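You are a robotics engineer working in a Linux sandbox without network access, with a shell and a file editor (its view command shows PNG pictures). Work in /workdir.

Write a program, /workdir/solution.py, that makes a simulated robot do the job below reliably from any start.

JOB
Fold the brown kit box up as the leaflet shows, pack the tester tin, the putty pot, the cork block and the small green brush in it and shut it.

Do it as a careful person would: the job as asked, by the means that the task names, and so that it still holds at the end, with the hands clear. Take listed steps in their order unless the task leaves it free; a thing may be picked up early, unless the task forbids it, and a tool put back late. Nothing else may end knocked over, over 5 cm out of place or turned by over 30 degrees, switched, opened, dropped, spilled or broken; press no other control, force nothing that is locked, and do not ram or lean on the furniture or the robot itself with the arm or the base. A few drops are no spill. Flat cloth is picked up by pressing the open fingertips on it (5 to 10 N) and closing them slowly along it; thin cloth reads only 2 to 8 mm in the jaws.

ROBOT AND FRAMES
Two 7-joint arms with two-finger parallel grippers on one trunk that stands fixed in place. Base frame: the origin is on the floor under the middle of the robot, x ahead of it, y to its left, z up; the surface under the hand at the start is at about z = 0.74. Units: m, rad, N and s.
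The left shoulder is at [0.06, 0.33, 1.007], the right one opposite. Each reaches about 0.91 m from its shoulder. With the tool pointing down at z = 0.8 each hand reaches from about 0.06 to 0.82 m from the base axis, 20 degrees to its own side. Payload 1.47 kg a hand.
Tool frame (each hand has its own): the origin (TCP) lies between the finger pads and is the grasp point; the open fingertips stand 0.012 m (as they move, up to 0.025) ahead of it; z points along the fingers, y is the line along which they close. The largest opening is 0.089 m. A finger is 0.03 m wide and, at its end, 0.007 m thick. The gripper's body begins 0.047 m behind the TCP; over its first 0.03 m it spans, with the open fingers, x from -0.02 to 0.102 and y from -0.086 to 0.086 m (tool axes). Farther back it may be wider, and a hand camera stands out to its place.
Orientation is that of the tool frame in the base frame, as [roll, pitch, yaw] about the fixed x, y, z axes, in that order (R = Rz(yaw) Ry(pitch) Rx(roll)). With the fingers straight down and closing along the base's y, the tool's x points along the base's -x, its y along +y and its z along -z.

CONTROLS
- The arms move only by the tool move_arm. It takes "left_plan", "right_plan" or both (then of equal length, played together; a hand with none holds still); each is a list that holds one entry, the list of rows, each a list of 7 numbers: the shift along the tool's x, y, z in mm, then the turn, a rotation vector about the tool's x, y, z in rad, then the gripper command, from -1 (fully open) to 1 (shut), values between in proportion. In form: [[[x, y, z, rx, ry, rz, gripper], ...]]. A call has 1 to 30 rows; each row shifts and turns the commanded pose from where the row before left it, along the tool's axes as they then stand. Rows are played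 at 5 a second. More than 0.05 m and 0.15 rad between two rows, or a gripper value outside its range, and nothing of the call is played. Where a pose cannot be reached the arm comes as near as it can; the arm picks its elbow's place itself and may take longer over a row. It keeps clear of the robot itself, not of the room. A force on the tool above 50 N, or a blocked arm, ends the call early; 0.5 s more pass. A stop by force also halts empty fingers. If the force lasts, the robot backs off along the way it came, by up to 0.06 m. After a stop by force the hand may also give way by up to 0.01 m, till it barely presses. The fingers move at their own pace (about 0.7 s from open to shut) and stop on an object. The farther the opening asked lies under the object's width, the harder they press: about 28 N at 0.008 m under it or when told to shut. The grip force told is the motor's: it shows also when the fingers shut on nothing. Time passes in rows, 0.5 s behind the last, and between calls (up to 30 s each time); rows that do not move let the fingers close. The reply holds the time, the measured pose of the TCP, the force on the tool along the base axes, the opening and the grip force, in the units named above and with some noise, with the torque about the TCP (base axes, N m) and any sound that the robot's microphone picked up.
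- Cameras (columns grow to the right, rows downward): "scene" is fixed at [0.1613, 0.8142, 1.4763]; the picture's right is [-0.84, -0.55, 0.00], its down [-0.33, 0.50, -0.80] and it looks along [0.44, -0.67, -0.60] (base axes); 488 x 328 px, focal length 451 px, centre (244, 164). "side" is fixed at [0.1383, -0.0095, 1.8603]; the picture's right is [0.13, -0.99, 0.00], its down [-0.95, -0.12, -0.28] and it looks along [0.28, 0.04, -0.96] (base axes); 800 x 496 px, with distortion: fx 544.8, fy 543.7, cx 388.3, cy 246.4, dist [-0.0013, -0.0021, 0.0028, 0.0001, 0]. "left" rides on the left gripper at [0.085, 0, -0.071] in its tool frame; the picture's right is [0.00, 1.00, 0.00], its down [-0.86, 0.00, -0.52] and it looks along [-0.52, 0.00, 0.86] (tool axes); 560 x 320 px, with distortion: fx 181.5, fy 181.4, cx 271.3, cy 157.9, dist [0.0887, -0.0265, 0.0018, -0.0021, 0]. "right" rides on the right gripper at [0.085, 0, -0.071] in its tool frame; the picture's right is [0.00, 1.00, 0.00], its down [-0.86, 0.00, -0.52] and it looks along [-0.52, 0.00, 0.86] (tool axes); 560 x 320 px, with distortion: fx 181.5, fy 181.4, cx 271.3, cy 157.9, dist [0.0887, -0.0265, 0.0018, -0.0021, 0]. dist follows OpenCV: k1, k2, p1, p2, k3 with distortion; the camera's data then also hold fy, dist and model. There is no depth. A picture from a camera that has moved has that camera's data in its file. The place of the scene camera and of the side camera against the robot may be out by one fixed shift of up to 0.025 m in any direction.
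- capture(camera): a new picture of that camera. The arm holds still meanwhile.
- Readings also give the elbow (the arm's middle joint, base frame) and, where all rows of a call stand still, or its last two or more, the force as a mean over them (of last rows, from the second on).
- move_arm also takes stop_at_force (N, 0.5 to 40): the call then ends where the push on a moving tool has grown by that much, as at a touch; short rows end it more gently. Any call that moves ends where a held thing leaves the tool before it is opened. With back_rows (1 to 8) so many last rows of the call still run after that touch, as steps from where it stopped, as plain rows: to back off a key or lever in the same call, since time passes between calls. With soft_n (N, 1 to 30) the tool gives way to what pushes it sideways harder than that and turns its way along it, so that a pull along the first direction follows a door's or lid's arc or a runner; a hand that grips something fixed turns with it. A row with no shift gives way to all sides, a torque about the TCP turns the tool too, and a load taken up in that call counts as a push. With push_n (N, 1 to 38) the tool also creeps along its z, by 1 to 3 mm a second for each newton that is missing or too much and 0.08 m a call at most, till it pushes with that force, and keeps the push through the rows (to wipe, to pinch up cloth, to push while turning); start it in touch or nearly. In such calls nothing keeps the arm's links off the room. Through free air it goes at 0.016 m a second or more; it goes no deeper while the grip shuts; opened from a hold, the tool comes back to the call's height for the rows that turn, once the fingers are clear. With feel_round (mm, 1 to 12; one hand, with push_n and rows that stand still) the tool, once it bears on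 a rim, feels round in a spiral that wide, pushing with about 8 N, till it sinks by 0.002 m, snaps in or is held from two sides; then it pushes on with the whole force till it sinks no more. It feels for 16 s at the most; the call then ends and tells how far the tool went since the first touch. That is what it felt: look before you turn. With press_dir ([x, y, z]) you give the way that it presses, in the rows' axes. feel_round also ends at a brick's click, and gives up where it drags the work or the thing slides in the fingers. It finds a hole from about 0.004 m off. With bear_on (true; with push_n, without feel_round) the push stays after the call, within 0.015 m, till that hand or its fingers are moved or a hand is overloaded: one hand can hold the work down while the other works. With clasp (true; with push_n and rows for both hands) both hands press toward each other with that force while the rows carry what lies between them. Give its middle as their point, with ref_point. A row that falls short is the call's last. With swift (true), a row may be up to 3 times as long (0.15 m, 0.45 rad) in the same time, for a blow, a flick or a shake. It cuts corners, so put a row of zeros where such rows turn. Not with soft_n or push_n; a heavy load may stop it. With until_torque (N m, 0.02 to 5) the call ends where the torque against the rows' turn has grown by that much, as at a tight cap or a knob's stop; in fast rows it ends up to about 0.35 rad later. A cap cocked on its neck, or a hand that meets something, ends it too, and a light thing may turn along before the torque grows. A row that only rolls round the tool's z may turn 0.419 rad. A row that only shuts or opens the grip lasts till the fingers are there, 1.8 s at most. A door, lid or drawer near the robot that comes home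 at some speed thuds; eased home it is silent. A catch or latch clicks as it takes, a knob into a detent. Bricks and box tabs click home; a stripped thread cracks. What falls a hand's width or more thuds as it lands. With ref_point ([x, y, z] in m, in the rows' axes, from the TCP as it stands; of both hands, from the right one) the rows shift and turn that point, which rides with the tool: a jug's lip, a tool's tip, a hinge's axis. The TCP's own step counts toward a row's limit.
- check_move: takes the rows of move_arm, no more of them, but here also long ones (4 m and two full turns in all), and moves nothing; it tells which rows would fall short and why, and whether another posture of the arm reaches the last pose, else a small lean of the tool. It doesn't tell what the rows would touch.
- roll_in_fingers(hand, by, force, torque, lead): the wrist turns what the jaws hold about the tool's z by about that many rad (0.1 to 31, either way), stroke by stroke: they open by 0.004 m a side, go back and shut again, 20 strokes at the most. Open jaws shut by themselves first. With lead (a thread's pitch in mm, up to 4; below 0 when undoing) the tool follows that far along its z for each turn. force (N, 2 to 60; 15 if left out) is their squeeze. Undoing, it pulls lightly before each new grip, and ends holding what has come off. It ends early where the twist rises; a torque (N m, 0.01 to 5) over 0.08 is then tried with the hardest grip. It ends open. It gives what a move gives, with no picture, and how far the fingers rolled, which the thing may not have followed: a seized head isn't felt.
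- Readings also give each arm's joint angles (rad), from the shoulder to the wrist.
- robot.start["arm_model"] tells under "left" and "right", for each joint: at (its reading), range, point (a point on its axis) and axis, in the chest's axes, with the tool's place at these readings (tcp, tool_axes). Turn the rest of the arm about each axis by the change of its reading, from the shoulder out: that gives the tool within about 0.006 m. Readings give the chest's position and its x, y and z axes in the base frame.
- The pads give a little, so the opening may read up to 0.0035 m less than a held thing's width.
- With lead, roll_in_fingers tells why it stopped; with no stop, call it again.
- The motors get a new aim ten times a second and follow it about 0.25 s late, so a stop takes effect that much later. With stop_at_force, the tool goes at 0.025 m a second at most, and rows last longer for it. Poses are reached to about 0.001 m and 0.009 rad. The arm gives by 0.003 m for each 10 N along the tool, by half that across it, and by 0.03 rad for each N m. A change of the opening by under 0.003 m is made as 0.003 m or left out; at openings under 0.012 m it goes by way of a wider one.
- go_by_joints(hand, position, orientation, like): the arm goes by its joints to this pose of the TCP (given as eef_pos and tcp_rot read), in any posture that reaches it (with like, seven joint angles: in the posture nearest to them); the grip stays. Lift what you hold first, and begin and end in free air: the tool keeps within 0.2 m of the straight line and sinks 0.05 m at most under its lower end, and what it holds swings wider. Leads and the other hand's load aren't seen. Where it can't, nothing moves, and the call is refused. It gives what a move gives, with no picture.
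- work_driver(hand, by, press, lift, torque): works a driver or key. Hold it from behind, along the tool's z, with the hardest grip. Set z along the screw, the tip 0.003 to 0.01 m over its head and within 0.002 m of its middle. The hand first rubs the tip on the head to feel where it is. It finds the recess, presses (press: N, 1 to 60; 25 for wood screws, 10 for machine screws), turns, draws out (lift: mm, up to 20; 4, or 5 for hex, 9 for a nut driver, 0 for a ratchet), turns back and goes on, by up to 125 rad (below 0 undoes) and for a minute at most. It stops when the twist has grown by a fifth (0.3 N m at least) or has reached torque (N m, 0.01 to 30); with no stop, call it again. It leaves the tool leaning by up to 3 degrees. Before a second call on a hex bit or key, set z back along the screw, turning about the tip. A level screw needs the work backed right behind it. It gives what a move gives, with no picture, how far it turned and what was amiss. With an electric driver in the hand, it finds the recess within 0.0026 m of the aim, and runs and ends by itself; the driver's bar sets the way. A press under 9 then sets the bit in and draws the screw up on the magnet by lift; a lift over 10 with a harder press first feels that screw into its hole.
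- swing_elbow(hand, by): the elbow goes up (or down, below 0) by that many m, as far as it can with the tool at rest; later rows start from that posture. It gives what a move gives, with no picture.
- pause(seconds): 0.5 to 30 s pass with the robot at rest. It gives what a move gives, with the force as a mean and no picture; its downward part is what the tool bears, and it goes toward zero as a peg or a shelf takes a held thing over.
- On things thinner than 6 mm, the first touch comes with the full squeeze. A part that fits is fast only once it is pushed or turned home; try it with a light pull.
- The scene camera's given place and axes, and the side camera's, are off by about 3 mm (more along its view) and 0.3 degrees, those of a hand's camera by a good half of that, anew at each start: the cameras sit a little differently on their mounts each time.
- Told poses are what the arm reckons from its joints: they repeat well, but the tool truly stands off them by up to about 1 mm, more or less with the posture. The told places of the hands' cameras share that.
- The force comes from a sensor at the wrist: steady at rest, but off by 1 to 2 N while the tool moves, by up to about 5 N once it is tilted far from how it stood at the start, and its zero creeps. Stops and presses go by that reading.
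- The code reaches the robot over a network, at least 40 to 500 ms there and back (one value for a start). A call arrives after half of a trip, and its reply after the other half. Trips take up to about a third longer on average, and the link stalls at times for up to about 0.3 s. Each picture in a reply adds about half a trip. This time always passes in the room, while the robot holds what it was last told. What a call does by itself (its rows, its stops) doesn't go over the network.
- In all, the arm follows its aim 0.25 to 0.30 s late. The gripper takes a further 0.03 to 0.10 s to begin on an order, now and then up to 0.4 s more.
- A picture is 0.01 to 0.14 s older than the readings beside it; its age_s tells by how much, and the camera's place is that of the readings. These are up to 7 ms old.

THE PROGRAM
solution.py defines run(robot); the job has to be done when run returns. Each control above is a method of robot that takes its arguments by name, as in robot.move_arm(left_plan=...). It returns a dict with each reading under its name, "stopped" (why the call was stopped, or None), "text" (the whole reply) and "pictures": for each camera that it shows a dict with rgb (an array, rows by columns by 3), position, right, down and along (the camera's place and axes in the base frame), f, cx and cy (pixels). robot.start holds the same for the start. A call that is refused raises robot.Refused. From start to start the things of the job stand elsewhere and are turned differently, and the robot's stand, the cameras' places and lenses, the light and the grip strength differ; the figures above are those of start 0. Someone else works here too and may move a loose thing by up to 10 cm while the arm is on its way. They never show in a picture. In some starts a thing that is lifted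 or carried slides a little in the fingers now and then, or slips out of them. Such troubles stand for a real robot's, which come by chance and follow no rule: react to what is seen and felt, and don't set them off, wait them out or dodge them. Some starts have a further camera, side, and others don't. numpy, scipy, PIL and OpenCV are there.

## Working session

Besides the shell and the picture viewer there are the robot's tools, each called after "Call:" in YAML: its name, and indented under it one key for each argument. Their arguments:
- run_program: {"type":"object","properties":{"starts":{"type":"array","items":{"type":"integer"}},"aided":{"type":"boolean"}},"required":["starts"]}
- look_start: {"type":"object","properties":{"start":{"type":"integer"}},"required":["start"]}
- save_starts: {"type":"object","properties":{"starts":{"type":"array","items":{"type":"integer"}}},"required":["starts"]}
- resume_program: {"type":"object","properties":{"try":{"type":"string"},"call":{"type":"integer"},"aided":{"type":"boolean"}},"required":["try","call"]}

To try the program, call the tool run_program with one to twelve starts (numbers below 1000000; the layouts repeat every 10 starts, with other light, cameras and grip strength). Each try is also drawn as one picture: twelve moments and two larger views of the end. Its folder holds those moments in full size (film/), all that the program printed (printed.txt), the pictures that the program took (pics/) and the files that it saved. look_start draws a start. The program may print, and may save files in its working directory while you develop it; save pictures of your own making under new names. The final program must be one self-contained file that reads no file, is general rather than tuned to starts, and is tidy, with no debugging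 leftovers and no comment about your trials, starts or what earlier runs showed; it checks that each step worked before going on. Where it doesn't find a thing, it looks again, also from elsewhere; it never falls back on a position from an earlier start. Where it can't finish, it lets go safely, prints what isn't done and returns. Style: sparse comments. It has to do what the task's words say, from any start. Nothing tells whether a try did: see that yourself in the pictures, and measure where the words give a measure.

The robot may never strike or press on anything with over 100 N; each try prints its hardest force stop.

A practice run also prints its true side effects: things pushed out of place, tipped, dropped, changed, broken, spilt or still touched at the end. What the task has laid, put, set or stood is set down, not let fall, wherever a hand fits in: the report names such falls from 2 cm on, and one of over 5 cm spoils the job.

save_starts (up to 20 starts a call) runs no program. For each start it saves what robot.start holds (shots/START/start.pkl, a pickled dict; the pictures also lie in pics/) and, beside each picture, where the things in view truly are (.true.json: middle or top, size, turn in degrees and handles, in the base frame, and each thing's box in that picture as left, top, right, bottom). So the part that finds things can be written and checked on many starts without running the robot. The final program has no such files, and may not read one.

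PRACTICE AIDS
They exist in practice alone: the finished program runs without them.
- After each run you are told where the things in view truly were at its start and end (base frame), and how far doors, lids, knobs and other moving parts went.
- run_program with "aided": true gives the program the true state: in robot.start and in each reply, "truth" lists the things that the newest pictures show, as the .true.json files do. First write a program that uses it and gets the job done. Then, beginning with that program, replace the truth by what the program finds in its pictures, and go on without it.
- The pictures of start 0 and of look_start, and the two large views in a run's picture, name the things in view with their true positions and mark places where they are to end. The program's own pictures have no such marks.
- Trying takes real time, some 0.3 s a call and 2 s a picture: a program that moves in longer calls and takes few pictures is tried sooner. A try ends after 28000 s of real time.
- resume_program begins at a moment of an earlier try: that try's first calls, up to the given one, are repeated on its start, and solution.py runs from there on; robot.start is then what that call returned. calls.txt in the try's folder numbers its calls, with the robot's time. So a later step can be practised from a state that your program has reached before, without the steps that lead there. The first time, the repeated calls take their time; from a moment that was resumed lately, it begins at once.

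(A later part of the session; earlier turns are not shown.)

View /workdir/tmp/m.png

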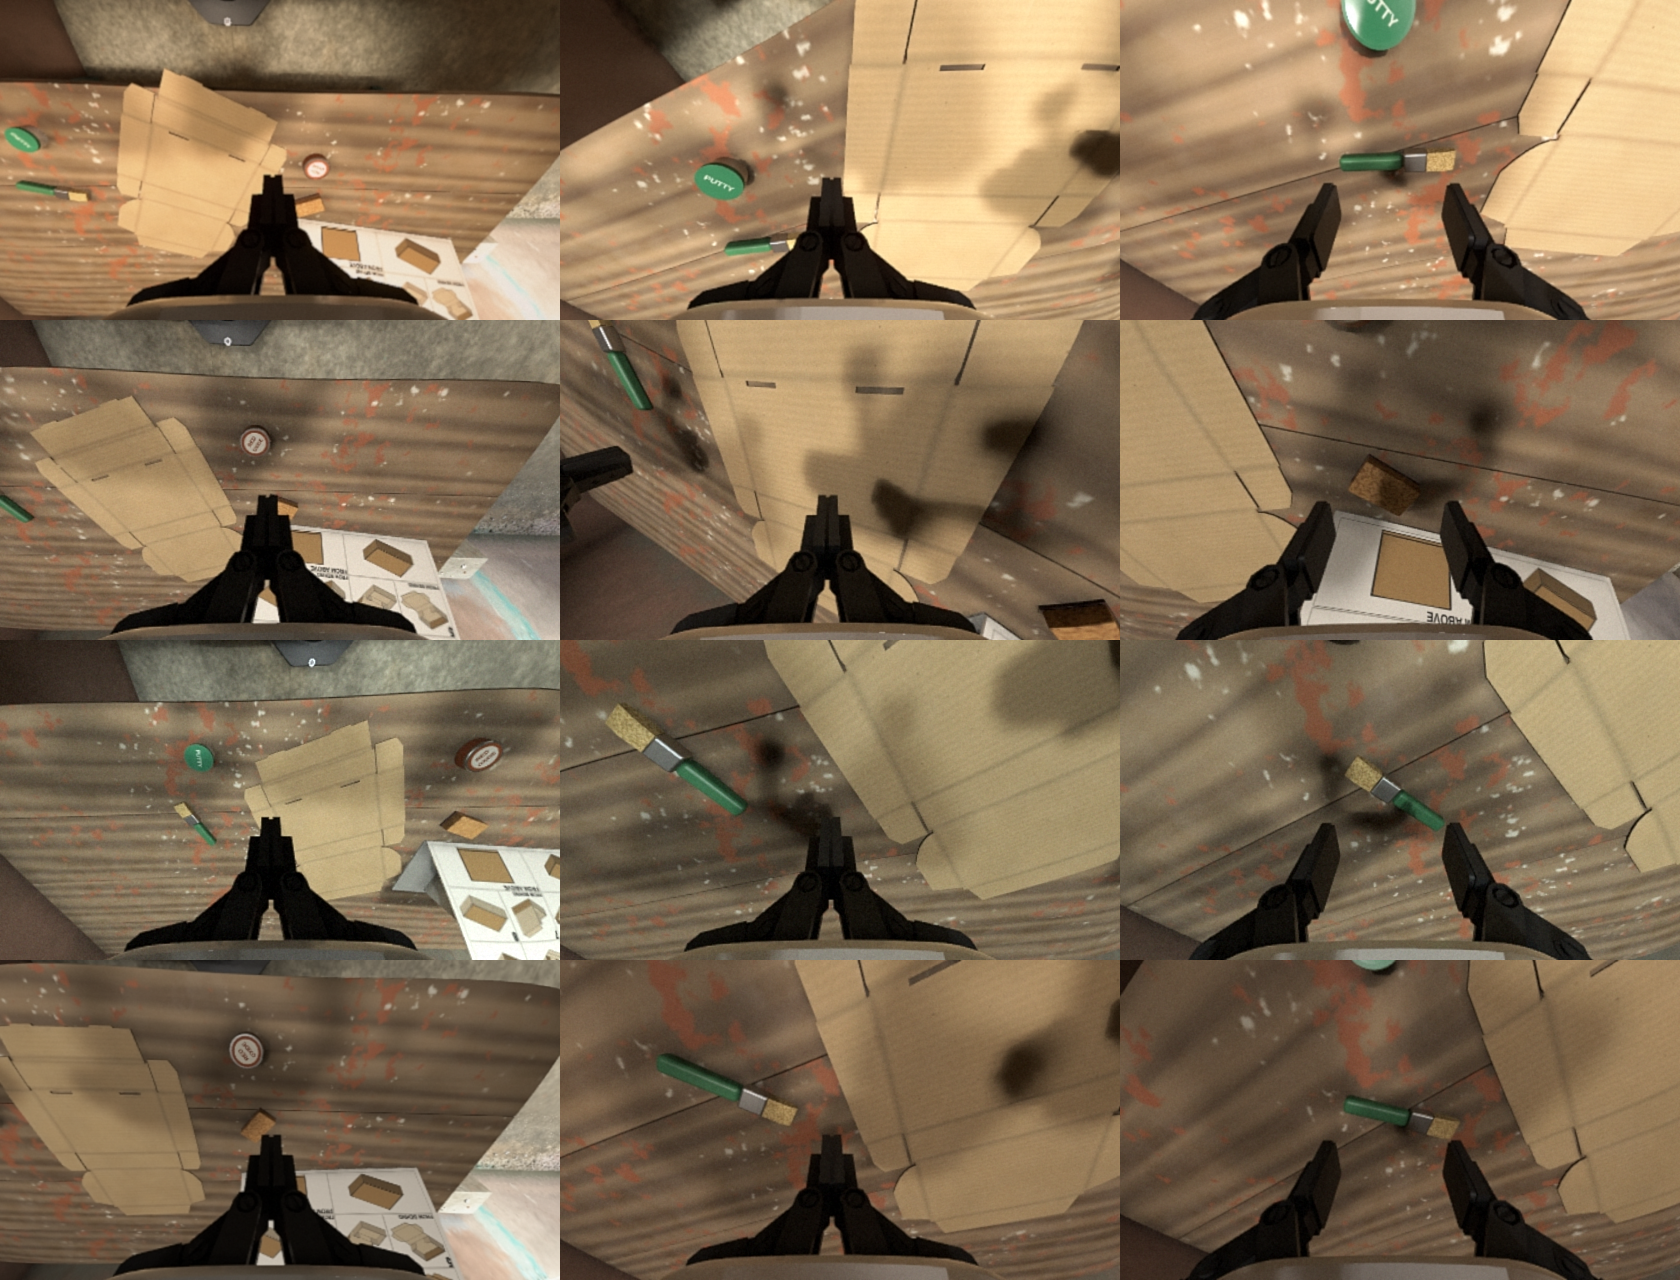

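```bash
cd /workdir && ls dev && wc -l dev/*.py && cat dev/core.py
```

```text
core.py
dbg.py
e1.py
e2.py
e3.py
e4.py
e5.py
e6.py
fitc.py
fitk.py
kin.py
lib0.py
lib1.py
mk.sh
mont.py
steps.py
tape.py
top.py
vis.py
x1.py
x2.py
x3.py
x4.py
  184 dev/core.py
   79 dev/dbg.py
   21 dev/e1.py
   25 dev/e2.py
   16 dev/e3.py
   28 dev/e4.py
   32 dev/e5.py
   46 dev/e6.py
   46 dev/fitc.py
   18 dev/fitk.py
   18 dev/kin.py
   87 dev/lib0.py
   49 dev/lib1.py
   21 dev/mont.py
  361 dev/steps.py
    8 dev/tape.py
   20 dev/top.py
   32 dev/vis.py
   38 dev/x1.py
   60 dev/x2.py
   43 dev/x3.py
   22 dev/x4.py
 1254 total
import numpy as np, cv2
from scipy.spatial.transform import Rotation as Rot

A = np.array
HANDS = ('left', 'right')
OTHER = {'left': 'right', 'right': 'left'}
SIGN = {'left': 1, 'right': -1}
UP = A([0.0, 0.0, 1.0])
OPEN = 88.8
STRICT = True


class Abort(Exception):
    pass


def unit(v):
    v = A(v, float)
    return v / np.linalg.norm(v)


def rot(axis, deg):
    return cv2.Rodrigues(unit(axis) * np.radians(deg))[0]


def sind(a):
    return np.sin(np.radians(a))


def cosd(a):
    return np.cos(np.radians(a))


def down(camera_dir):
    """Fingers straight down, the hand's camera toward camera_dir."""
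    x = unit([camera_dir[0], camera_dir[1], 0])
    return np.column_stack([x, np.cross(-UP, x), -UP])


def tip_depth(width):
    return np.sqrt(54.7 ** 2 - (width / 2 - 9.4) ** 2) - 29.5


class Arm:
    """An arm's joints, and how far they give under a load."""
    JOINT_GIVE = A([0.92, 0.79, 1.12, 1.4, 4.8, 0.9, 14.6]) * 1e-3

    def __init__(self, model, chest):
        self.zero = A(model['at'])
        self.points = A(model['point']) + chest
        self.axes = A([unit(a) for a in model['axis']])

    def joints(self, angles):
        R, t = np.eye(3), np.zeros(3)
        points, axes = [], []
        for p, a, d in zip(self.points, self.axes, A(angles) - self.zero):
            points.append(R @ p + t)
            axes.append(R @ a)
            Q = cv2.Rodrigues(a * d)[0]
            R, t = R @ Q, R @ (p - Q @ p) + t
        return A(points), A(axes)

    def give(self, angles, point, along):
        """mm per N at a point of the tool."""
        points, axes = self.joints(angles)
        J = np.cross(axes, point / 1000 - points).T
        return 1000 * (J * self.JOINT_GIVE) @ J.T + 0.13 * np.eye(3) + 0.16 * np.outer(along, along)


class Hands:
    """Both arms; poses are (TCP in mm, rotation, opening in mm)."""

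    def __init__(self, robot):
        self.robot = robot
        self.read = dict(robot.start)
        self.reply = robot.start
        self.aim = {}
        self.arm = {h: Arm(self.read['arm_model'][h], A(self.read['chest position'])) for h in HANDS}
        for h in HANDS:
            shut = self.read[h + '_grip_force'] > 5
            self.aim[h] = (*self.pose(h), 0.0 if shut else self.width(h))

    def pose(self, h):
        return (A(self.read[h + '_eef_pos']) * 1000,
                Rot.from_euler('xyz', self.read[h + '_tcp_rot']).as_matrix())

    def width(self, h):
        return self.read[h + '_grip_width'] * 1000

    def force(self, h):
        return A(self.reply.get(h + '_mean force', self.read[h + '_wrist_force']))

    def pressing(self, h, pose, force):
        """The aim at which the hand stands at the pose and pushes with the force."""
        p, R = self.pose(h)
        give = self.arm[h].give(self.read[h + '_joint angles'], p + 24 * R[:, 2], R[:, 2])
        return (pose[0] + give @ force, *pose[1:])

    def take(self, reply):
        self.read.update(reply)
        self.reply = reply
        return reply

    def track(self, h, ways, step, turn):
        p, R, w = self.aim[h]
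        out = []
        for q, Q, v in ways:
            q = p if q is None else A(q, float)
            Q = R if Q is None else Q
            w = w if v is None else v
            rv = Rot.from_matrix(R.T @ Q).as_rotvec()
            n = max(1, int(np.ceil(max(np.linalg.norm(q - p) / step, np.linalg.norm(rv) / turn))))
            out += [(p + (q - p) * i / n, R @ cv2.Rodrigues(rv * i / n)[0], w) for i in range(1, n + 1)]
            p, R = q, Q
        return out

    def rows(self, h, track):
        p, R, _ = self.aim[h]
        out = []
        for q, Q, w in track:
            grip = np.clip(1 - 2 * w / OPEN, -1, 1)
            out.append([float(x) for x in (*(R.T @ (q - p)), *Rot.from_matrix(R.T @ Q).as_rotvec(), grip)])
            p, R = q, Q
        return [out]

    def move(self, ways, step=45, turn=0.14, **options):
        if options.get('swift'):
            step, turn = max(step, 80), max(turn, 0.36)
        tracks = {h: self.track(h, v, step, turn) for h, v in ways.items()}
        n = max(map(len, tracks.values()))
        tracks = {h: t + t[-1:] * (n - len(t)) for h, t in tracks.items()}
        for i in range(0, n, 30):
            part = {h: t[i:i + 30] for h, t in tracks.items()}
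            reply = self.take(self.robot.move_arm(**{h + '_plan': self.rows(h, t) for h, t in part.items()}, **options))
            self.aim.update({h: t[-1] for h, t in part.items()})
            self.resync(part, reply['stopped'])
            if reply['stopped']:
                print('stopped:', reply['stopped'][:120])
                if STRICT and 'stop_at_force' not in options:
                    raise Abort
                return False
        return True

    def resync(self, moved, stopped):
        for h in HANDS:
            p, R = self.pose(h)
            q, Q, w = self.aim[h]
            load = np.linalg.norm(self.force(h))
            off = np.linalg.norm(p - q)
            twist = np.linalg.norm(Rot.from_matrix(Q.T @ R).as_rotvec())
            if stopped or off > 3 + 0.9 * load or twist > 0.04 + 0.004 * load:
                if not stopped:
                    print('fell short', h, np.round(p - q, 1), round(twist, 3), self.read[h + '_joint angles'], [l for l in self.reply['text'].split('\n') if ' hand ' in l])
                    if STRICT:
                        raise Abort
                self.aim[h] = (p, R, w)
            elif h in moved and load < 1.2:
                self.aim[h] = (q + 0.25 * (p - q), Q, w)

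    def look(self, camera):
        reply = self.robot.capture(camera=camera)
        self.read.update(reply)
        return reply['pictures'][camera]


STAY = (None, None, None)


class Frame:
    """The box's axes: x toward the lid, y to the left, z up from the table; mm."""

    def __init__(self, x, y, yaw, z):
        self.o = A([x, y, z], float)
        self.yaw = yaw
        self.R = rot(UP, yaw)

    def p(self, x, y, z):
        return self.o + self.R @ A([x, y, z], float)

    def d(self, x, y, z=0):
        return self.R @ A([x, y, z], float)

    def local(self, p):
        return self.R.T @ (A(p) - self.o)
```

```bash
cd /workdir && cat dev/steps.py && cat dev/x3.py
```

```text
CARD = 2.8
FINGER = 6.0


def tip(p, R, w=0.0):
    return (A(p, float) - R[:, 2] * tip_depth(w), R, w)


def span(a, b, step):
    return np.linspace(a, b, int(np.ceil(abs(b - a) / step)) + 1)[1:]


class Crease:
    """Poses of a fingertip's leading edge in the plane across a crease: u outward, z up."""

    def __init__(self, foot, out, R, width=0.0):
        self.foot, self.out, self.R, self.width = foot, out, R, width
        self.side = -np.round(R.T @ out)

    def edge(self, w):
        return A([self.side[0] * 15, self.side[1] * (w / 2 + FINGER), tip_depth(w)])

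    def at(self, u, z, w=None):
        w = self.width if w is None else w
        return (self.foot + self.out * u + UP * z - self.R @ self.edge(w), self.R, w)

    def where(self, H, h):
        p, Q = H.pose(h)
        d = p + Q @ self.edge(H.width(h)) - self.foot
        return A([d @ self.out, d[2]])

    def arc(self, t, r):
        return self.at(r * cosd(t) + 1.4 * sind(t), r * sind(t) + 1.4 * (1 - cosd(t)))

    def under(self, t, r, below=8):
        low = max(t, 90)
        return self.at(r * cosd(t) + 1.4 * sind(t) - below * cosd(low), r * sind(t) + 1.4 * (1 - cosd(t)) - below * sind(low))

    def load(self, t, squeeze, turning):
        return self.out * (-squeeze * cosd(t) - turning * sind(t)) + UP * (turning * cosd(t) - squeeze * sind(t))


class Job:
    def __init__(self, robot):
        self.H = Hands(robot)
        self.B = true_box(self.H)
        self.holder = None

    def wait(self, seconds):
        self.H.take(self.H.robot.pause(seconds=seconds))

    def holder_pose(self, h, lean=25):
        return rot(self.B.d(-SIGN[h], 0), lean) @ down(self.B.d(1, 0))

    def press_ways(self, h, x, y, R, force=32, brace=(0, 0)):
        p = tip(self.B.p(x, y, CARD + 1), R)[0]
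        radial = unit([p[0] - 60, p[1] - 330 * SIGN[h], 0])
        q = p - force * (0.48 * UP + 0.2 * radial)
        return [(p + 3 * UP, R, 0), ((p + q) / 2, R, 0), (q, R, 0), (q + 0.6 * self.B.d(*brace), R, 0)]

    def lift_ways(self, h, z):
        p = self.H.aim[h][0]
        return [(A([p[0], p[1], max(p[2], self.B.o[2] + z)]), None, None)]

    def take_places(self, h, work, hold):
        """The other hand comes over the spot that it will press, this one to its work."""
        o = OTHER[h]
        Rh = self.holder_pose(o)
        ways = {k: self.lift_ways(k, 100) for k in HANDS}
        self.H.move({h: ways[h] + work, o: ways[o] + [tip(self.B.p(*hold, 80), Rh), tip(self.B.p(*hold, 15), Rh)]}, swift=True)
        return Rh

    def find_edge(self, h, C, length, holding):
        ways = [C.at(length + 9, 4), C.at(length + 8, -1), C.at(length + 3, -1), C.at(length - 1, -1), C.at(length - 5.5, -1), STAY]
        self.H.move({h: ways, **holding})
        note(self.H, self.B, 'edge')
        u, z = C.where(self.H, h)
        print('edge', u - length, z)
        C.foot = C.foot + C.out * (u - length) + UP * (z - 0.7)

    def hold_ways(self, h, x, y, R, force=28, brace=(0, 0)):
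        H = self.H
        pose = tip(self.B.p(x, y, CARD), R)
        return [tip(self.B.p(x, y, CARD + 4), R)] + [H.pressing(h, pose, f) for f in (-UP * force / 2, -UP * force, self.B.d(*brace) - UP * force)]

    def meet_edge(self, h, C, length, holding):
        H = self.H
        on_table = lambda u, push=0: H.pressing(h, C.at(length + u, 0), -C.out * push - 3 * UP)
        H.move({h: [C.at(length + 9, 4), on_table(7), on_table(3), on_table(0, 2), on_table(0, 7), STAY], **holding})
        for more in (-2.5, -5, -7.5):
            note(H, self.B, 'edge')
            if H.force(h) @ C.out > 3.5:
                break
            H.move({h: [on_table(more, 7), STAY]})
        u, z = C.where(H, h)
        print('edge', u - length, z)
        C.foot = C.foot + C.out * (u - length) + UP * z

    def fold_side(self, h):
        H, B, s, o = self.H, self.B, SIGN[h], OTHER[h]
        C = Crease(B.p(0, s * 106.5, 0), B.d(0, s), down(B.d(1, 0)))
        hold = (0, -s * 25)
        Rh = self.take_places(h, [C.at(59, 85), C.at(59, 15)], hold)
        self.find_edge(h, C, 49, {o: self.press_ways(o, *hold, Rh, brace=(0, 6 * s))})
        squeeze = lambda t: np.interp(t, [0, 10, 60, 100, 125], [6.5, 10, 10, 6.5, 3])
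        H.move({h: [C.arc(t, 49 - squeeze(t)) for t in (0, 3, 7, 12, 19, 28, 40, 52, 65, 80, 95, 110, 125, 140, 152)]})
        note(H, B, 'over')
        self.wait(7)
        note(H, B, 'held', [h])
        H.move({h: [C.arc(t, 48) for t in (135, 118, 100, 85)] + [C.arc(75, 60)]})
        note(H, B, 'free', [h])

    def fold_ear(self, h, end):
        H, B, s = self.H, self.B, SIGN[h]
        R = down(B.d(1, 0))

        def at(t, gap=0, z=20):
            along = A([end * cosd(t), -s * sind(t)])
            normal = A([end * sind(t), s * cosd(t)])
            corner = A([15 * np.clip(normal[0] * 4, -1, 1), FINGER * np.clip(normal[1] * 4, -1, 1)])
            return tip(B.p(*(A([end * 73.2, s * 109]) + 44 * along + (1.4 + gap) * normal + corner), z), R)
        H.move({h: self.lift_ways(h, 90) + [at(0, 20, 66), at(0, 20)]})
        H.move({h: [at(t) for t in (0, 15, 35, 55, 75, 90, 105, 125, 145, 165)]})
        note(H, B, 'ear', [h])
        H.move({h: [at(145), at(125), at(105), at(90, 5), at(85, 8, 66)]})
        note(H, B, 'free', [h])

    def ear_at(self, h, end, t, gap=0, z=20):
        s = SIGN[h]
        along = A([end * cosd(t), -s * sind(t)])
        normal = A([end * sind(t), s * cosd(t)])
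        corner = A([15 * np.clip(normal[0] * 4, -1, 1), FINGER * np.clip(normal[1] * 4, -1, 1)])
        return tip(self.B.p(*(A([end * 73.2, s * 109]) + 44 * along + (1.4 + gap) * normal + corner), z), down(self.B.d(1, 0)))

    def fold_ears(self, h, holding):
        H, B, s = self.H, self.B, SIGN[h]
        beside = lambda x, y: tip(B.p(x, s * y, 28), down(B.d(1, 0)))
        sweep = lambda end: [self.ear_at(h, end, t) for t in (0, 15, 35, 55, 75, 90, 105, 125, 145, 165)]
        back = lambda end: [self.ear_at(h, end, t) for t in (145, 125, 105)] + [self.ear_at(h, end, 88, 6)]
        H.move({h: [self.ear_at(h, 1, 0, 22)] * 3 + sweep(1), **holding})
        note(H, B, 'ear', [h])
        H.move({h: back(1) + [beside(98, 140), beside(-112, 142)] + sweep(-1)})
        note(H, B, 'ear', [h])
        H.move({h: back(-1) + [beside(-98, 140), beside(-45, 140), beside(-45, 122), beside(-45, 113), beside(-45, 113), beside(-45, 135)]})
        note(H, B, 'nudged', [h])

    def front_wall(self, h, holding):
        H, B, s = self.H, self.B, SIGN[h]
        C = Crease(B.p(-129, s * 20, 0), B.d(-1, 0), down(B.d(0, s)))
        H.move({h: self.lift_ways(h, 85) + [C.at(61, 70), C.at(61, 15)]}, swift=True)
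        self.meet_edge(h, C, 51, holding)
        squeeze = lambda t: np.interp(t, [0, 8, 40, 65], [9, 14, 14, 12])
        turning = lambda t: np.interp(t, [0, 3, 30], [0.5, 1.5, 5.3])
        for ts in ((0, 2, 5, 9, 15), (22, 30), (40, 50, 62)):
            H.move({h: [H.pressing(h, C.arc(t, 51), C.load(t, squeeze(t), turning(t))) for t in ts]})
            note(H, B, 'bend')
            if true_angle(H, 'wt') < 2: raise Abort
        note(H, B, 'bent')
        H.move({h: [C.arc(50, 48), C.arc(36, 51), C.arc(28, 62), C.at(62, 20), C.at(60, 5)]})
        note(H, B, 'free', [h])
        C.foot = B.p(-76.5, s * 20, 0)
        e = lambda t: A([cosd(t), sind(t)])

        def on_inner(wall, top, inner, below=12, force=0):
            total = wall + top + inner
            p = A([0, 1.4]) + 49.1 * e(wall) + 6.7 * e(wall + top) + 47.7 * e(total) + 1.4 * e(total - 90)
            p = p - below * e(max(total, 90)) - A([2 * FINGER * np.clip((total - 172) / 30, 0, 1), 0])
            n = force * e(total + 90)
            return H.pressing(h, C.at(p[0], max(p[1], 3)), C.out * n[0] + UP * n[1])
        H.move({h: [on_inner(*k) for k in ((0, 7, 5), (0, 14, 11), (4, 22, 16), (10, 30, 20), (20, 36, 22), (32, 38, 22), (45, 38, 20))]})
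        note(H, B, 'half', [h])
        if true_angle(H, 'fw') < 15: raise Abort
        H.move({h: [on_inner(*k, force=3) for k in ((57, 36, 20), (69, 36, 20), (80, 36, 20), (88, 40, 20))]})
        note(H, B, 'up', [h])
        H.move({h: [on_inner(*k, below=10, force=6) for k in ((89, 52, 20), (89, 68, 21))]})
        note(H, B, 'level', [h])
        H.move({h: [on_inner(*k, below=10, force=7) for k in ((89, 82, 22), (89, 90, 28))]})
        note(H, B, 'rolled', [h])
        H.move({h: [on_inner(*k, below=10, force=7) for k in ((89, 90, 38), (89, 90, 48))]})
        note(H, B, 'rolled', [h])
        o = OTHER[h]
        R = rot(B.d(s, 0), 15) @ down(B.d(0, -s))
        pinch = lambda x, z, w: tip(B.p(-76.5 + x, -s * 68 - s * (z - 20) * 0.27, z), R, w)
        H.move({o: self.lift_ways(o, 75) + [tip(B.p(0, -s * 110, 110), rot(B.d(s, 0), 20) @ down(B.d(1, -s))), pinch(18, 100, 66)]}, swift=True)
        note(H, B, 'alone')
        H.move({o: [pinch(18, 60, 66), pinch(18, 26, 66)]})
        note(H, B, 'astride')
        H.look(o)
        H.move({o: [pinch(18, 10, 66), pinch(18, 10, 48), STAY]})
        note(H, B, 'low')
        H.move({o: [pinch(14, 10, 36), pinch(10, 10, 24), STAY]})
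        note(H, B, 'pinch')
        H.move({o: [pinch(8, 10, 0), pinch(5, 10, 0), STAY]})
        note(H, B, 'shut')
        H.move({o: [pinch(3.5, 10, 0), STAY], h: self.lift_ways(h, 95) + [tip(B.p(-72, s * 20, 66), C.R)]})
        note(H, B, 'shut')
        H.move({o: [pinch(3.5, 10, 16), STAY]})
        for f in (8, 28):
            H.move({h: [H.pressing(h, tip(B.p(-72, s * 20, 52), C.R), -UP * f), STAY]})
            note(H, B, 'press')
        H.move({h: [tip(B.p(-72, s * 20, z), C.R) for z in (53, 70)]})
        note(H, B, 'off')

    def off(self, h, z):
        p, R = self.H.pose(h)
        return [(p + UP, R, None), (A([p[0], p[1], max(p[2], self.B.o[2] + z)]), None, None)]

    def drag(self, h, target):
        H, B = self.H, self.B
        H.move({h: [(None, None, 0), STAY], OTHER[h]: self.off(OTHER[h], 110)})
        self.B = B = true_box(H)
        p, R = H.pose(h)
        ways = []
        for k in np.linspace(0, 1, 7)[1:]:
            k = k * k * (3 - 2 * k)
            F = Frame(*(B.o + k * (target.o - B.o))[:2], B.yaw + k * (target.yaw - B.yaw), B.o[2])
            ways.append((F.p(*B.local(p)), F.R @ B.R.T @ R, 0))
        H.move({h: ways + [STAY, (None, None, 30), STAY]})
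        self.B = true_box(H)
        note(H, target, 'dragged')

    def bend(self, h, C, length, turning, over, seconds):
        H = self.H
        lift = lambda t: H.pressing(h, C.arc(t, length), C.load(t, turning * np.interp(t, [0, 8, 30, 45], [1.8, 2.7, 2.7, 2.2]),
                                                                 turning * np.interp(t, [0, 3, 20], [0.1, 0.3, 1])))
        H.move({h: [lift(t) for t in (0, 2, 5, 9, 15, 23, 33, 45)]})
        note(H, self.B, 'bend')
        push = lambda t: H.pressing(h, C.under(t, length), C.load(t, turning * np.interp(t, [20, 45, 85], [1.6, 1.4, 0]), turning * np.interp(t, [18, 35, 100], [0.3, 1, 0.8])))
        H.move({h: [C.arc(30, length), C.arc(20, length + 5), C.under(18, length + 5), C.under(18, length + 1)] + [push(t) for t in (19, 24, 32, 44, 58, 74)]})
        note(H, self.B, 'again', [h])
        H.move({h: [push(t) for t in span(74, over, 16)]})
        note(H, self.B, 'over')
        if seconds:
            self.wait(seconds)
        H.move({h: [C.under(t, length) for t in span(over, 0.55 * over, 18)] + [C.arc(0.5 * over, length + 14)]})
        note(H, self.B, 'free', [h])

    def fold_flap(self, h, over, seconds):
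        H, B, s, o = self.H, self.B, SIGN[h], OTHER[h]
        C = Crease(B.p(268.5, s * 12, 0), B.d(1, 0), down(B.d(0, s)))
        Rh = rot(B.d(s, 0), 22) @ down(B.d(cosd(25), -s * sind(25)))
        hold = (180, -s * 22)
        H.move({h: self.off(h, 100) + [C.at(51, 90), C.at(51, 15)],
                o: self.off(o, 100) + [tip(B.p(20, -s * 90, 95), H.aim[o][1]), tip(B.p(*hold, 80), Rh), tip(B.p(*hold, 15), Rh)]}, swift=True)
        self.meet_edge(h, C, 40.5, {o: self.hold_ways(o, *hold, Rh, 32, (8, 0))})
        self.bend(h, C, 40.5, 6.2, over, seconds)

    def fold_wing(self, h, over, seconds):
        H, B, s, o = self.H, self.B, SIGN[h], OTHER[h]
        C = Crease(B.p(197, s * 102, 0), B.d(0, s), down(B.d(1, 0)))
        Rh = self.holder_pose(o)
        hold = (192, -s * 22)
        H.move({h: self.off(h, 100) + [C.at(53, 85), C.at(53, 15)],
                o: self.off(o, 100) + [tip(B.p(hold[0], -s * 60, 85), Rh), tip(B.p(*hold, 60), Rh), tip(B.p(*hold, 15), Rh)]}, swift=True)
        self.meet_edge(h, C, 41.5, {o: self.hold_ways(o, *hold, Rh, 28, (0, 5 * s))})
        self.bend(h, C, 41.5, 3.9, over, seconds)

    def on_lid(self, h, C, wall, lid, below=14, force=0, squeeze=0, gap=0):
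        e = lambda t: A([cosd(t), sind(t)])
        total = wall + lid
        p = A([0, 1.4]) + 49 * e(wall) + 144.4 * e(total) + 1.4 * e(total - 90) - below * e(max(total, 90)) + A([gap, 0])
        n = force * e(total + 90) - squeeze * e(total)
        return self.H.pressing(h, C.at(*p), C.out * n[0] + UP * n[1])

    def astride(self, h, z, w, y=55):
        s = SIGN[h]
        return tip(self.B.p(-73.2, s * (y + (z - 20) * 0.27), z), rot(self.B.d(-s, 0), 15) @ down(self.B.d(0, s)), w)

    def on_wall_top(self, h, z):
        R = rot(self.B.d(-SIGN[h], 0), 15) @ rot(self.B.d(0, -1), 25) @ down(self.B.d(-1, 0))
        return tip(self.B.p(-84, SIGN[h] * 25, z - 2.8), R)

    def hold_wall_top(self, h):
        return [self.on_wall_top(h, 55)] + [self.H.pressing(h, self.on_wall_top(h, 51.5), -f * UP) for f in (10, 22)]

    def swung(self, pose, wall, lid, pull=0):
        B = self.B
        axis = B.d(0, -1)
        p, R, w = pose
        p = p + B.d(pull, 0)
        for x, t in ((125.5, lid), (76.5, wall)):
            Q, c = rot(axis, t), B.p(x, 0, 1.4)
            p, R = c + Q @ (p - c), Q @ R
        return p, R, w

    def take_wall(self, h):
        H, B = self.H, self.B
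        H.move({h: self.off(h, 110) + [tip(B.p(30, SIGN[h] * 110, 110), down(B.d(1, SIGN[h]))), self.astride(h, 90, 30)], OTHER[h]: self.off(OTHER[h], 110)}, swift=True)
        H.move({h: [self.astride(h, 60, 30), self.astride(h, 25, 30)]})
        note(H, B, 'astride')

    def raise_back(self, h):
        H, B, s, o = self.H, self.B, SIGN[h], OTHER[h]
        R = rot(B.d(-s, 0), 50) @ down(B.d(0, -s))
        back = lambda d, w, z=21: tip(B.p(268, s * 15, z) - R[:, 2] * d, R, w)
        Rh = rot(B.d(-SIGN[o], 0), 25) @ down(B.d(-1, 0))
        hold = (-25, -s * 35)
        H.move({h: self.off(h, 110) + [tip(B.p(230, s * 90, 110), down(B.d(1, -s))), back(90, 74, 16)],
                o: self.off(o, 110) + [tip(B.p(-20, -s * 90, 110), down(B.d(*d))) for d in ((1, 0), (0, s))] + [tip(B.p(hold[0], -s * 70, 90), Rh), tip(B.p(*hold, 15), Rh)]}, swift=True)
        note(H, B, 'over')
        H.move({h: [back(d, 74, 16) for d in (45, 0, 0, 0, 0)] + [back(0, 55, 19), back(0, 35), back(0, 15), back(0, 0), STAY], o: self.hold_ways(o, *hold, Rh, 26)})
        note(H, B, 'pinched')
        print(H.read[h + '_joint angles'], H.read[o + '_joint angles'])
        for ks in (((1, 1), (4, 3), (10, 6), (18, 8), (26, 8), (34, 8), (42, 8), (50, 8), (58, 8), (66, 8), (74, 8), (82, 8), (90, 8)),):
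            H.move({h: [self.swung(back(0, 0), *k, pull=2.5) for k in ks]})
            note(H, B, 'lifted')
            print(H.read[h + '_joint angles'])
        self.wait(2)
        H.move({h: [self.swung(back(0, 0), t, 3, 1) for t in (84, 76, 68, 60, 52)]})
        note(H, B, 'back')
        H.move({h: [self.swung(back(d, 74), 50, 0) for d in (0, 0, 0, 0, 35, 70)], o: self.off(o, 90)})
        note(H, B, 'free')

    def shut(self, h):
        H, B, s, o = self.H, self.B, SIGN[h], OTHER[h]
        R = rot(B.d(-s, 0), 20) @ down(B.d(1, 0))
        C = Crease(B.p(76.5, s * 40, 0), B.d(1, 0), R)
        on = lambda *a, **k: self.on_lid(h, C, *a, **k)
        first = on(32, 0, 54, gap=6)
        H.move({h: [tip(B.p(150, s * 190, 200), rot(B.d(-s, 0), 30) @ down(B.d(1, -s))), (first[0] + B.d(0, s * 130, 50), R, 0), first],
                o: [self.on_wall_top(o, 90), self.on_wall_top(o, 64)]}, swift=True)
        note(H, B, 'behind')
        H.move({o: self.hold_wall_top(o)})
        note(H, B, 'held')
        print(H.read[h + '_joint angles'], H.read[o + '_joint angles'])
        H.move({h: [on(*k) for k in ((32, 0, 54), (38, 0, 51), (46, 2, 46), (54, 6, 40), (64, 9, 33), (74, 10, 26), (84, 10, 20))]})
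        note(H, B, 'up')
        for lids in ((12, 20, 30, 38), (46, 52, 58)):
            H.move({h: [on(90, t, 22 + t / 3, force=2) for t in lids]})
            note(H, B, 'lid')
            if np.linalg.norm(H.force(h)) > 14: raise Abort
        e = lambda t: A([cosd(t), sind(t)])
        P = Crease(B.p(76.5, -s * 15, 0), B.d(-1, 0), H.aim[o][1])

        def on_flap(total, flap, force=0, gap=0):
            n = e(total + flap + 90)
            p = A([0, 50.4]) + 143 * e(total) + 25 * e(total + flap) - (3 + gap) * n
            return H.pressing(o, P.at(-p[0], p[1]), B.d(force * n[0], 0, force * n[1]))
        H.move({o: self.off(o, 55) + [P.at(185, 75), P.at(185, 125), P.at(170, 145), on_flap(148, 53, gap=18)]})
        note(H, B, 'above')
        H.move({o: [on_flap(148, 53, gap=5), on_flap(151, 56, 1), on_flap(153, 60, 2)]})
        note(H, B, 'taken')
        print(H.read[h + '_joint angles'], H.read[o + '_joint angles'])
        K = Crease(B.p(77.9, s * 10, 0), B.d(1, 0), R)
        H.move({h: [K.at(-70, 135), K.at(-20, 120), K.at(22, 85), K.at(22, 25), K.at(8, 20), K.at(0, 20)]})
        note(H, B, 'backed')
        for ks in (((154, 72, 3.5), (156, 85, 5)), ((158, 96, 6), (160, 104, 6.5)), ((164, 102, 6), (167.5, 100, 6))):
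            H.move({o: [on_flap(*k) for k in ks], h: [H.pressing(h, K.at(0, 20), B.d(-k[2], 0)) for k in ks]})
            note(H, B, 'tuck')
        H.look('scene')
        H.move({o: [P.at(143, 57), P.at(150, 60), P.at(160, 70), P.at(155, 100), P.at(115, 100)], h: [K.at(-1, 20), K.at(0, 20)]})
        note(H, B, 'tucked')
        H.move({o: [P.at(105, z) for z in (80, 70, 62)] + [H.pressing(o, P.at(105, 64), -UP * f) for f in (6, 12)]})
        note(H, B, 'pressed')
        self.wait(3)
        H.move({o: self.off(o, 75) + self.off(o, 130)[1:]})
        note(H, B, 'off')
        H.move({h: [K.at(4, 20), K.at(15, 25), K.at(25, 100)]})
        note(H, B, 'off')
        self.wait(10)
        note(H, B, 'later', [h])
def main(robot):
    J = Job(robot); H = J.H; B = J.B
    H.move({h: [(B.p(0, SIGN[h] * 170, 200), down(B.d(0, -SIGN[h])), None), (B.p(0, SIGN[h] * 120, 150), down(B.d(1, 0)), None)] for h in HANDS}, swift=True)
    H.look('left'); H.look('right')
    J.fold_side('right')
    if true_angle(H, 'rs') < 60: raise Abort
    J.B = true_box(H)
    J.fold_side('left')
    if true_angle(H, 'ls') < 60: raise Abort
    J.B = true_box(H)
    J.fold_ear('left', -1)
    J.fold_ear('left', 1)
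    H.look('left')
    J.B = B = true_box(H)
    R = down(B.d(1, 0))
    H.move({'left': [tip(B.p(*p), R) for p in ((45, 140, 66), (45, 140, 28), (45, 122, 28), (45, 113, 28), (45, 113, 28), (45, 135, 28))]})
    note(H, B, 'nudged', ['left'])
    hold = (30, 22)
    Rh = J.take_places('right', [J.ear_at('right', 1, 0, 22, 80), J.ear_at('right', 1, 0, 22, 40)], hold)
    J.fold_ears('right', {'left': J.press_ways('left', *hold, Rh, brace=(-5, 0))})
    H.look('scene'); H.look('right')
    J.B = true_box(H)
    J.front_wall('right', {'left': J.hold_ways('left', 32, 22, Rh, 30, (-7, -2))})
    H.look('scene'); H.look('left')
    B = J.B
    J.drag('left', Frame(*B.p(-120, 0, 0)[:2], B.yaw, 740))
    J.fold_flap('right', 106, 0)
    H.look('right')
    J.B = true_box(H)
    J.fold_wing('right', 160, 2)
    J.B = true_box(H)
    J.fold_wing('left', 160, 2)
    H.look('scene'); H.look('left')
    J.B = true_box(H)
    J.take_wall('left')
    B = J.B
    print(B.o, B.yaw)
    J.drag('left', Frame(465, B.o[1], B.yaw, 740))
    J.raise_back('right')
    H.look('scene')
    J.B = true_box(H)
    J.shut('right')
    H.look('scene'); H.look('right')
```

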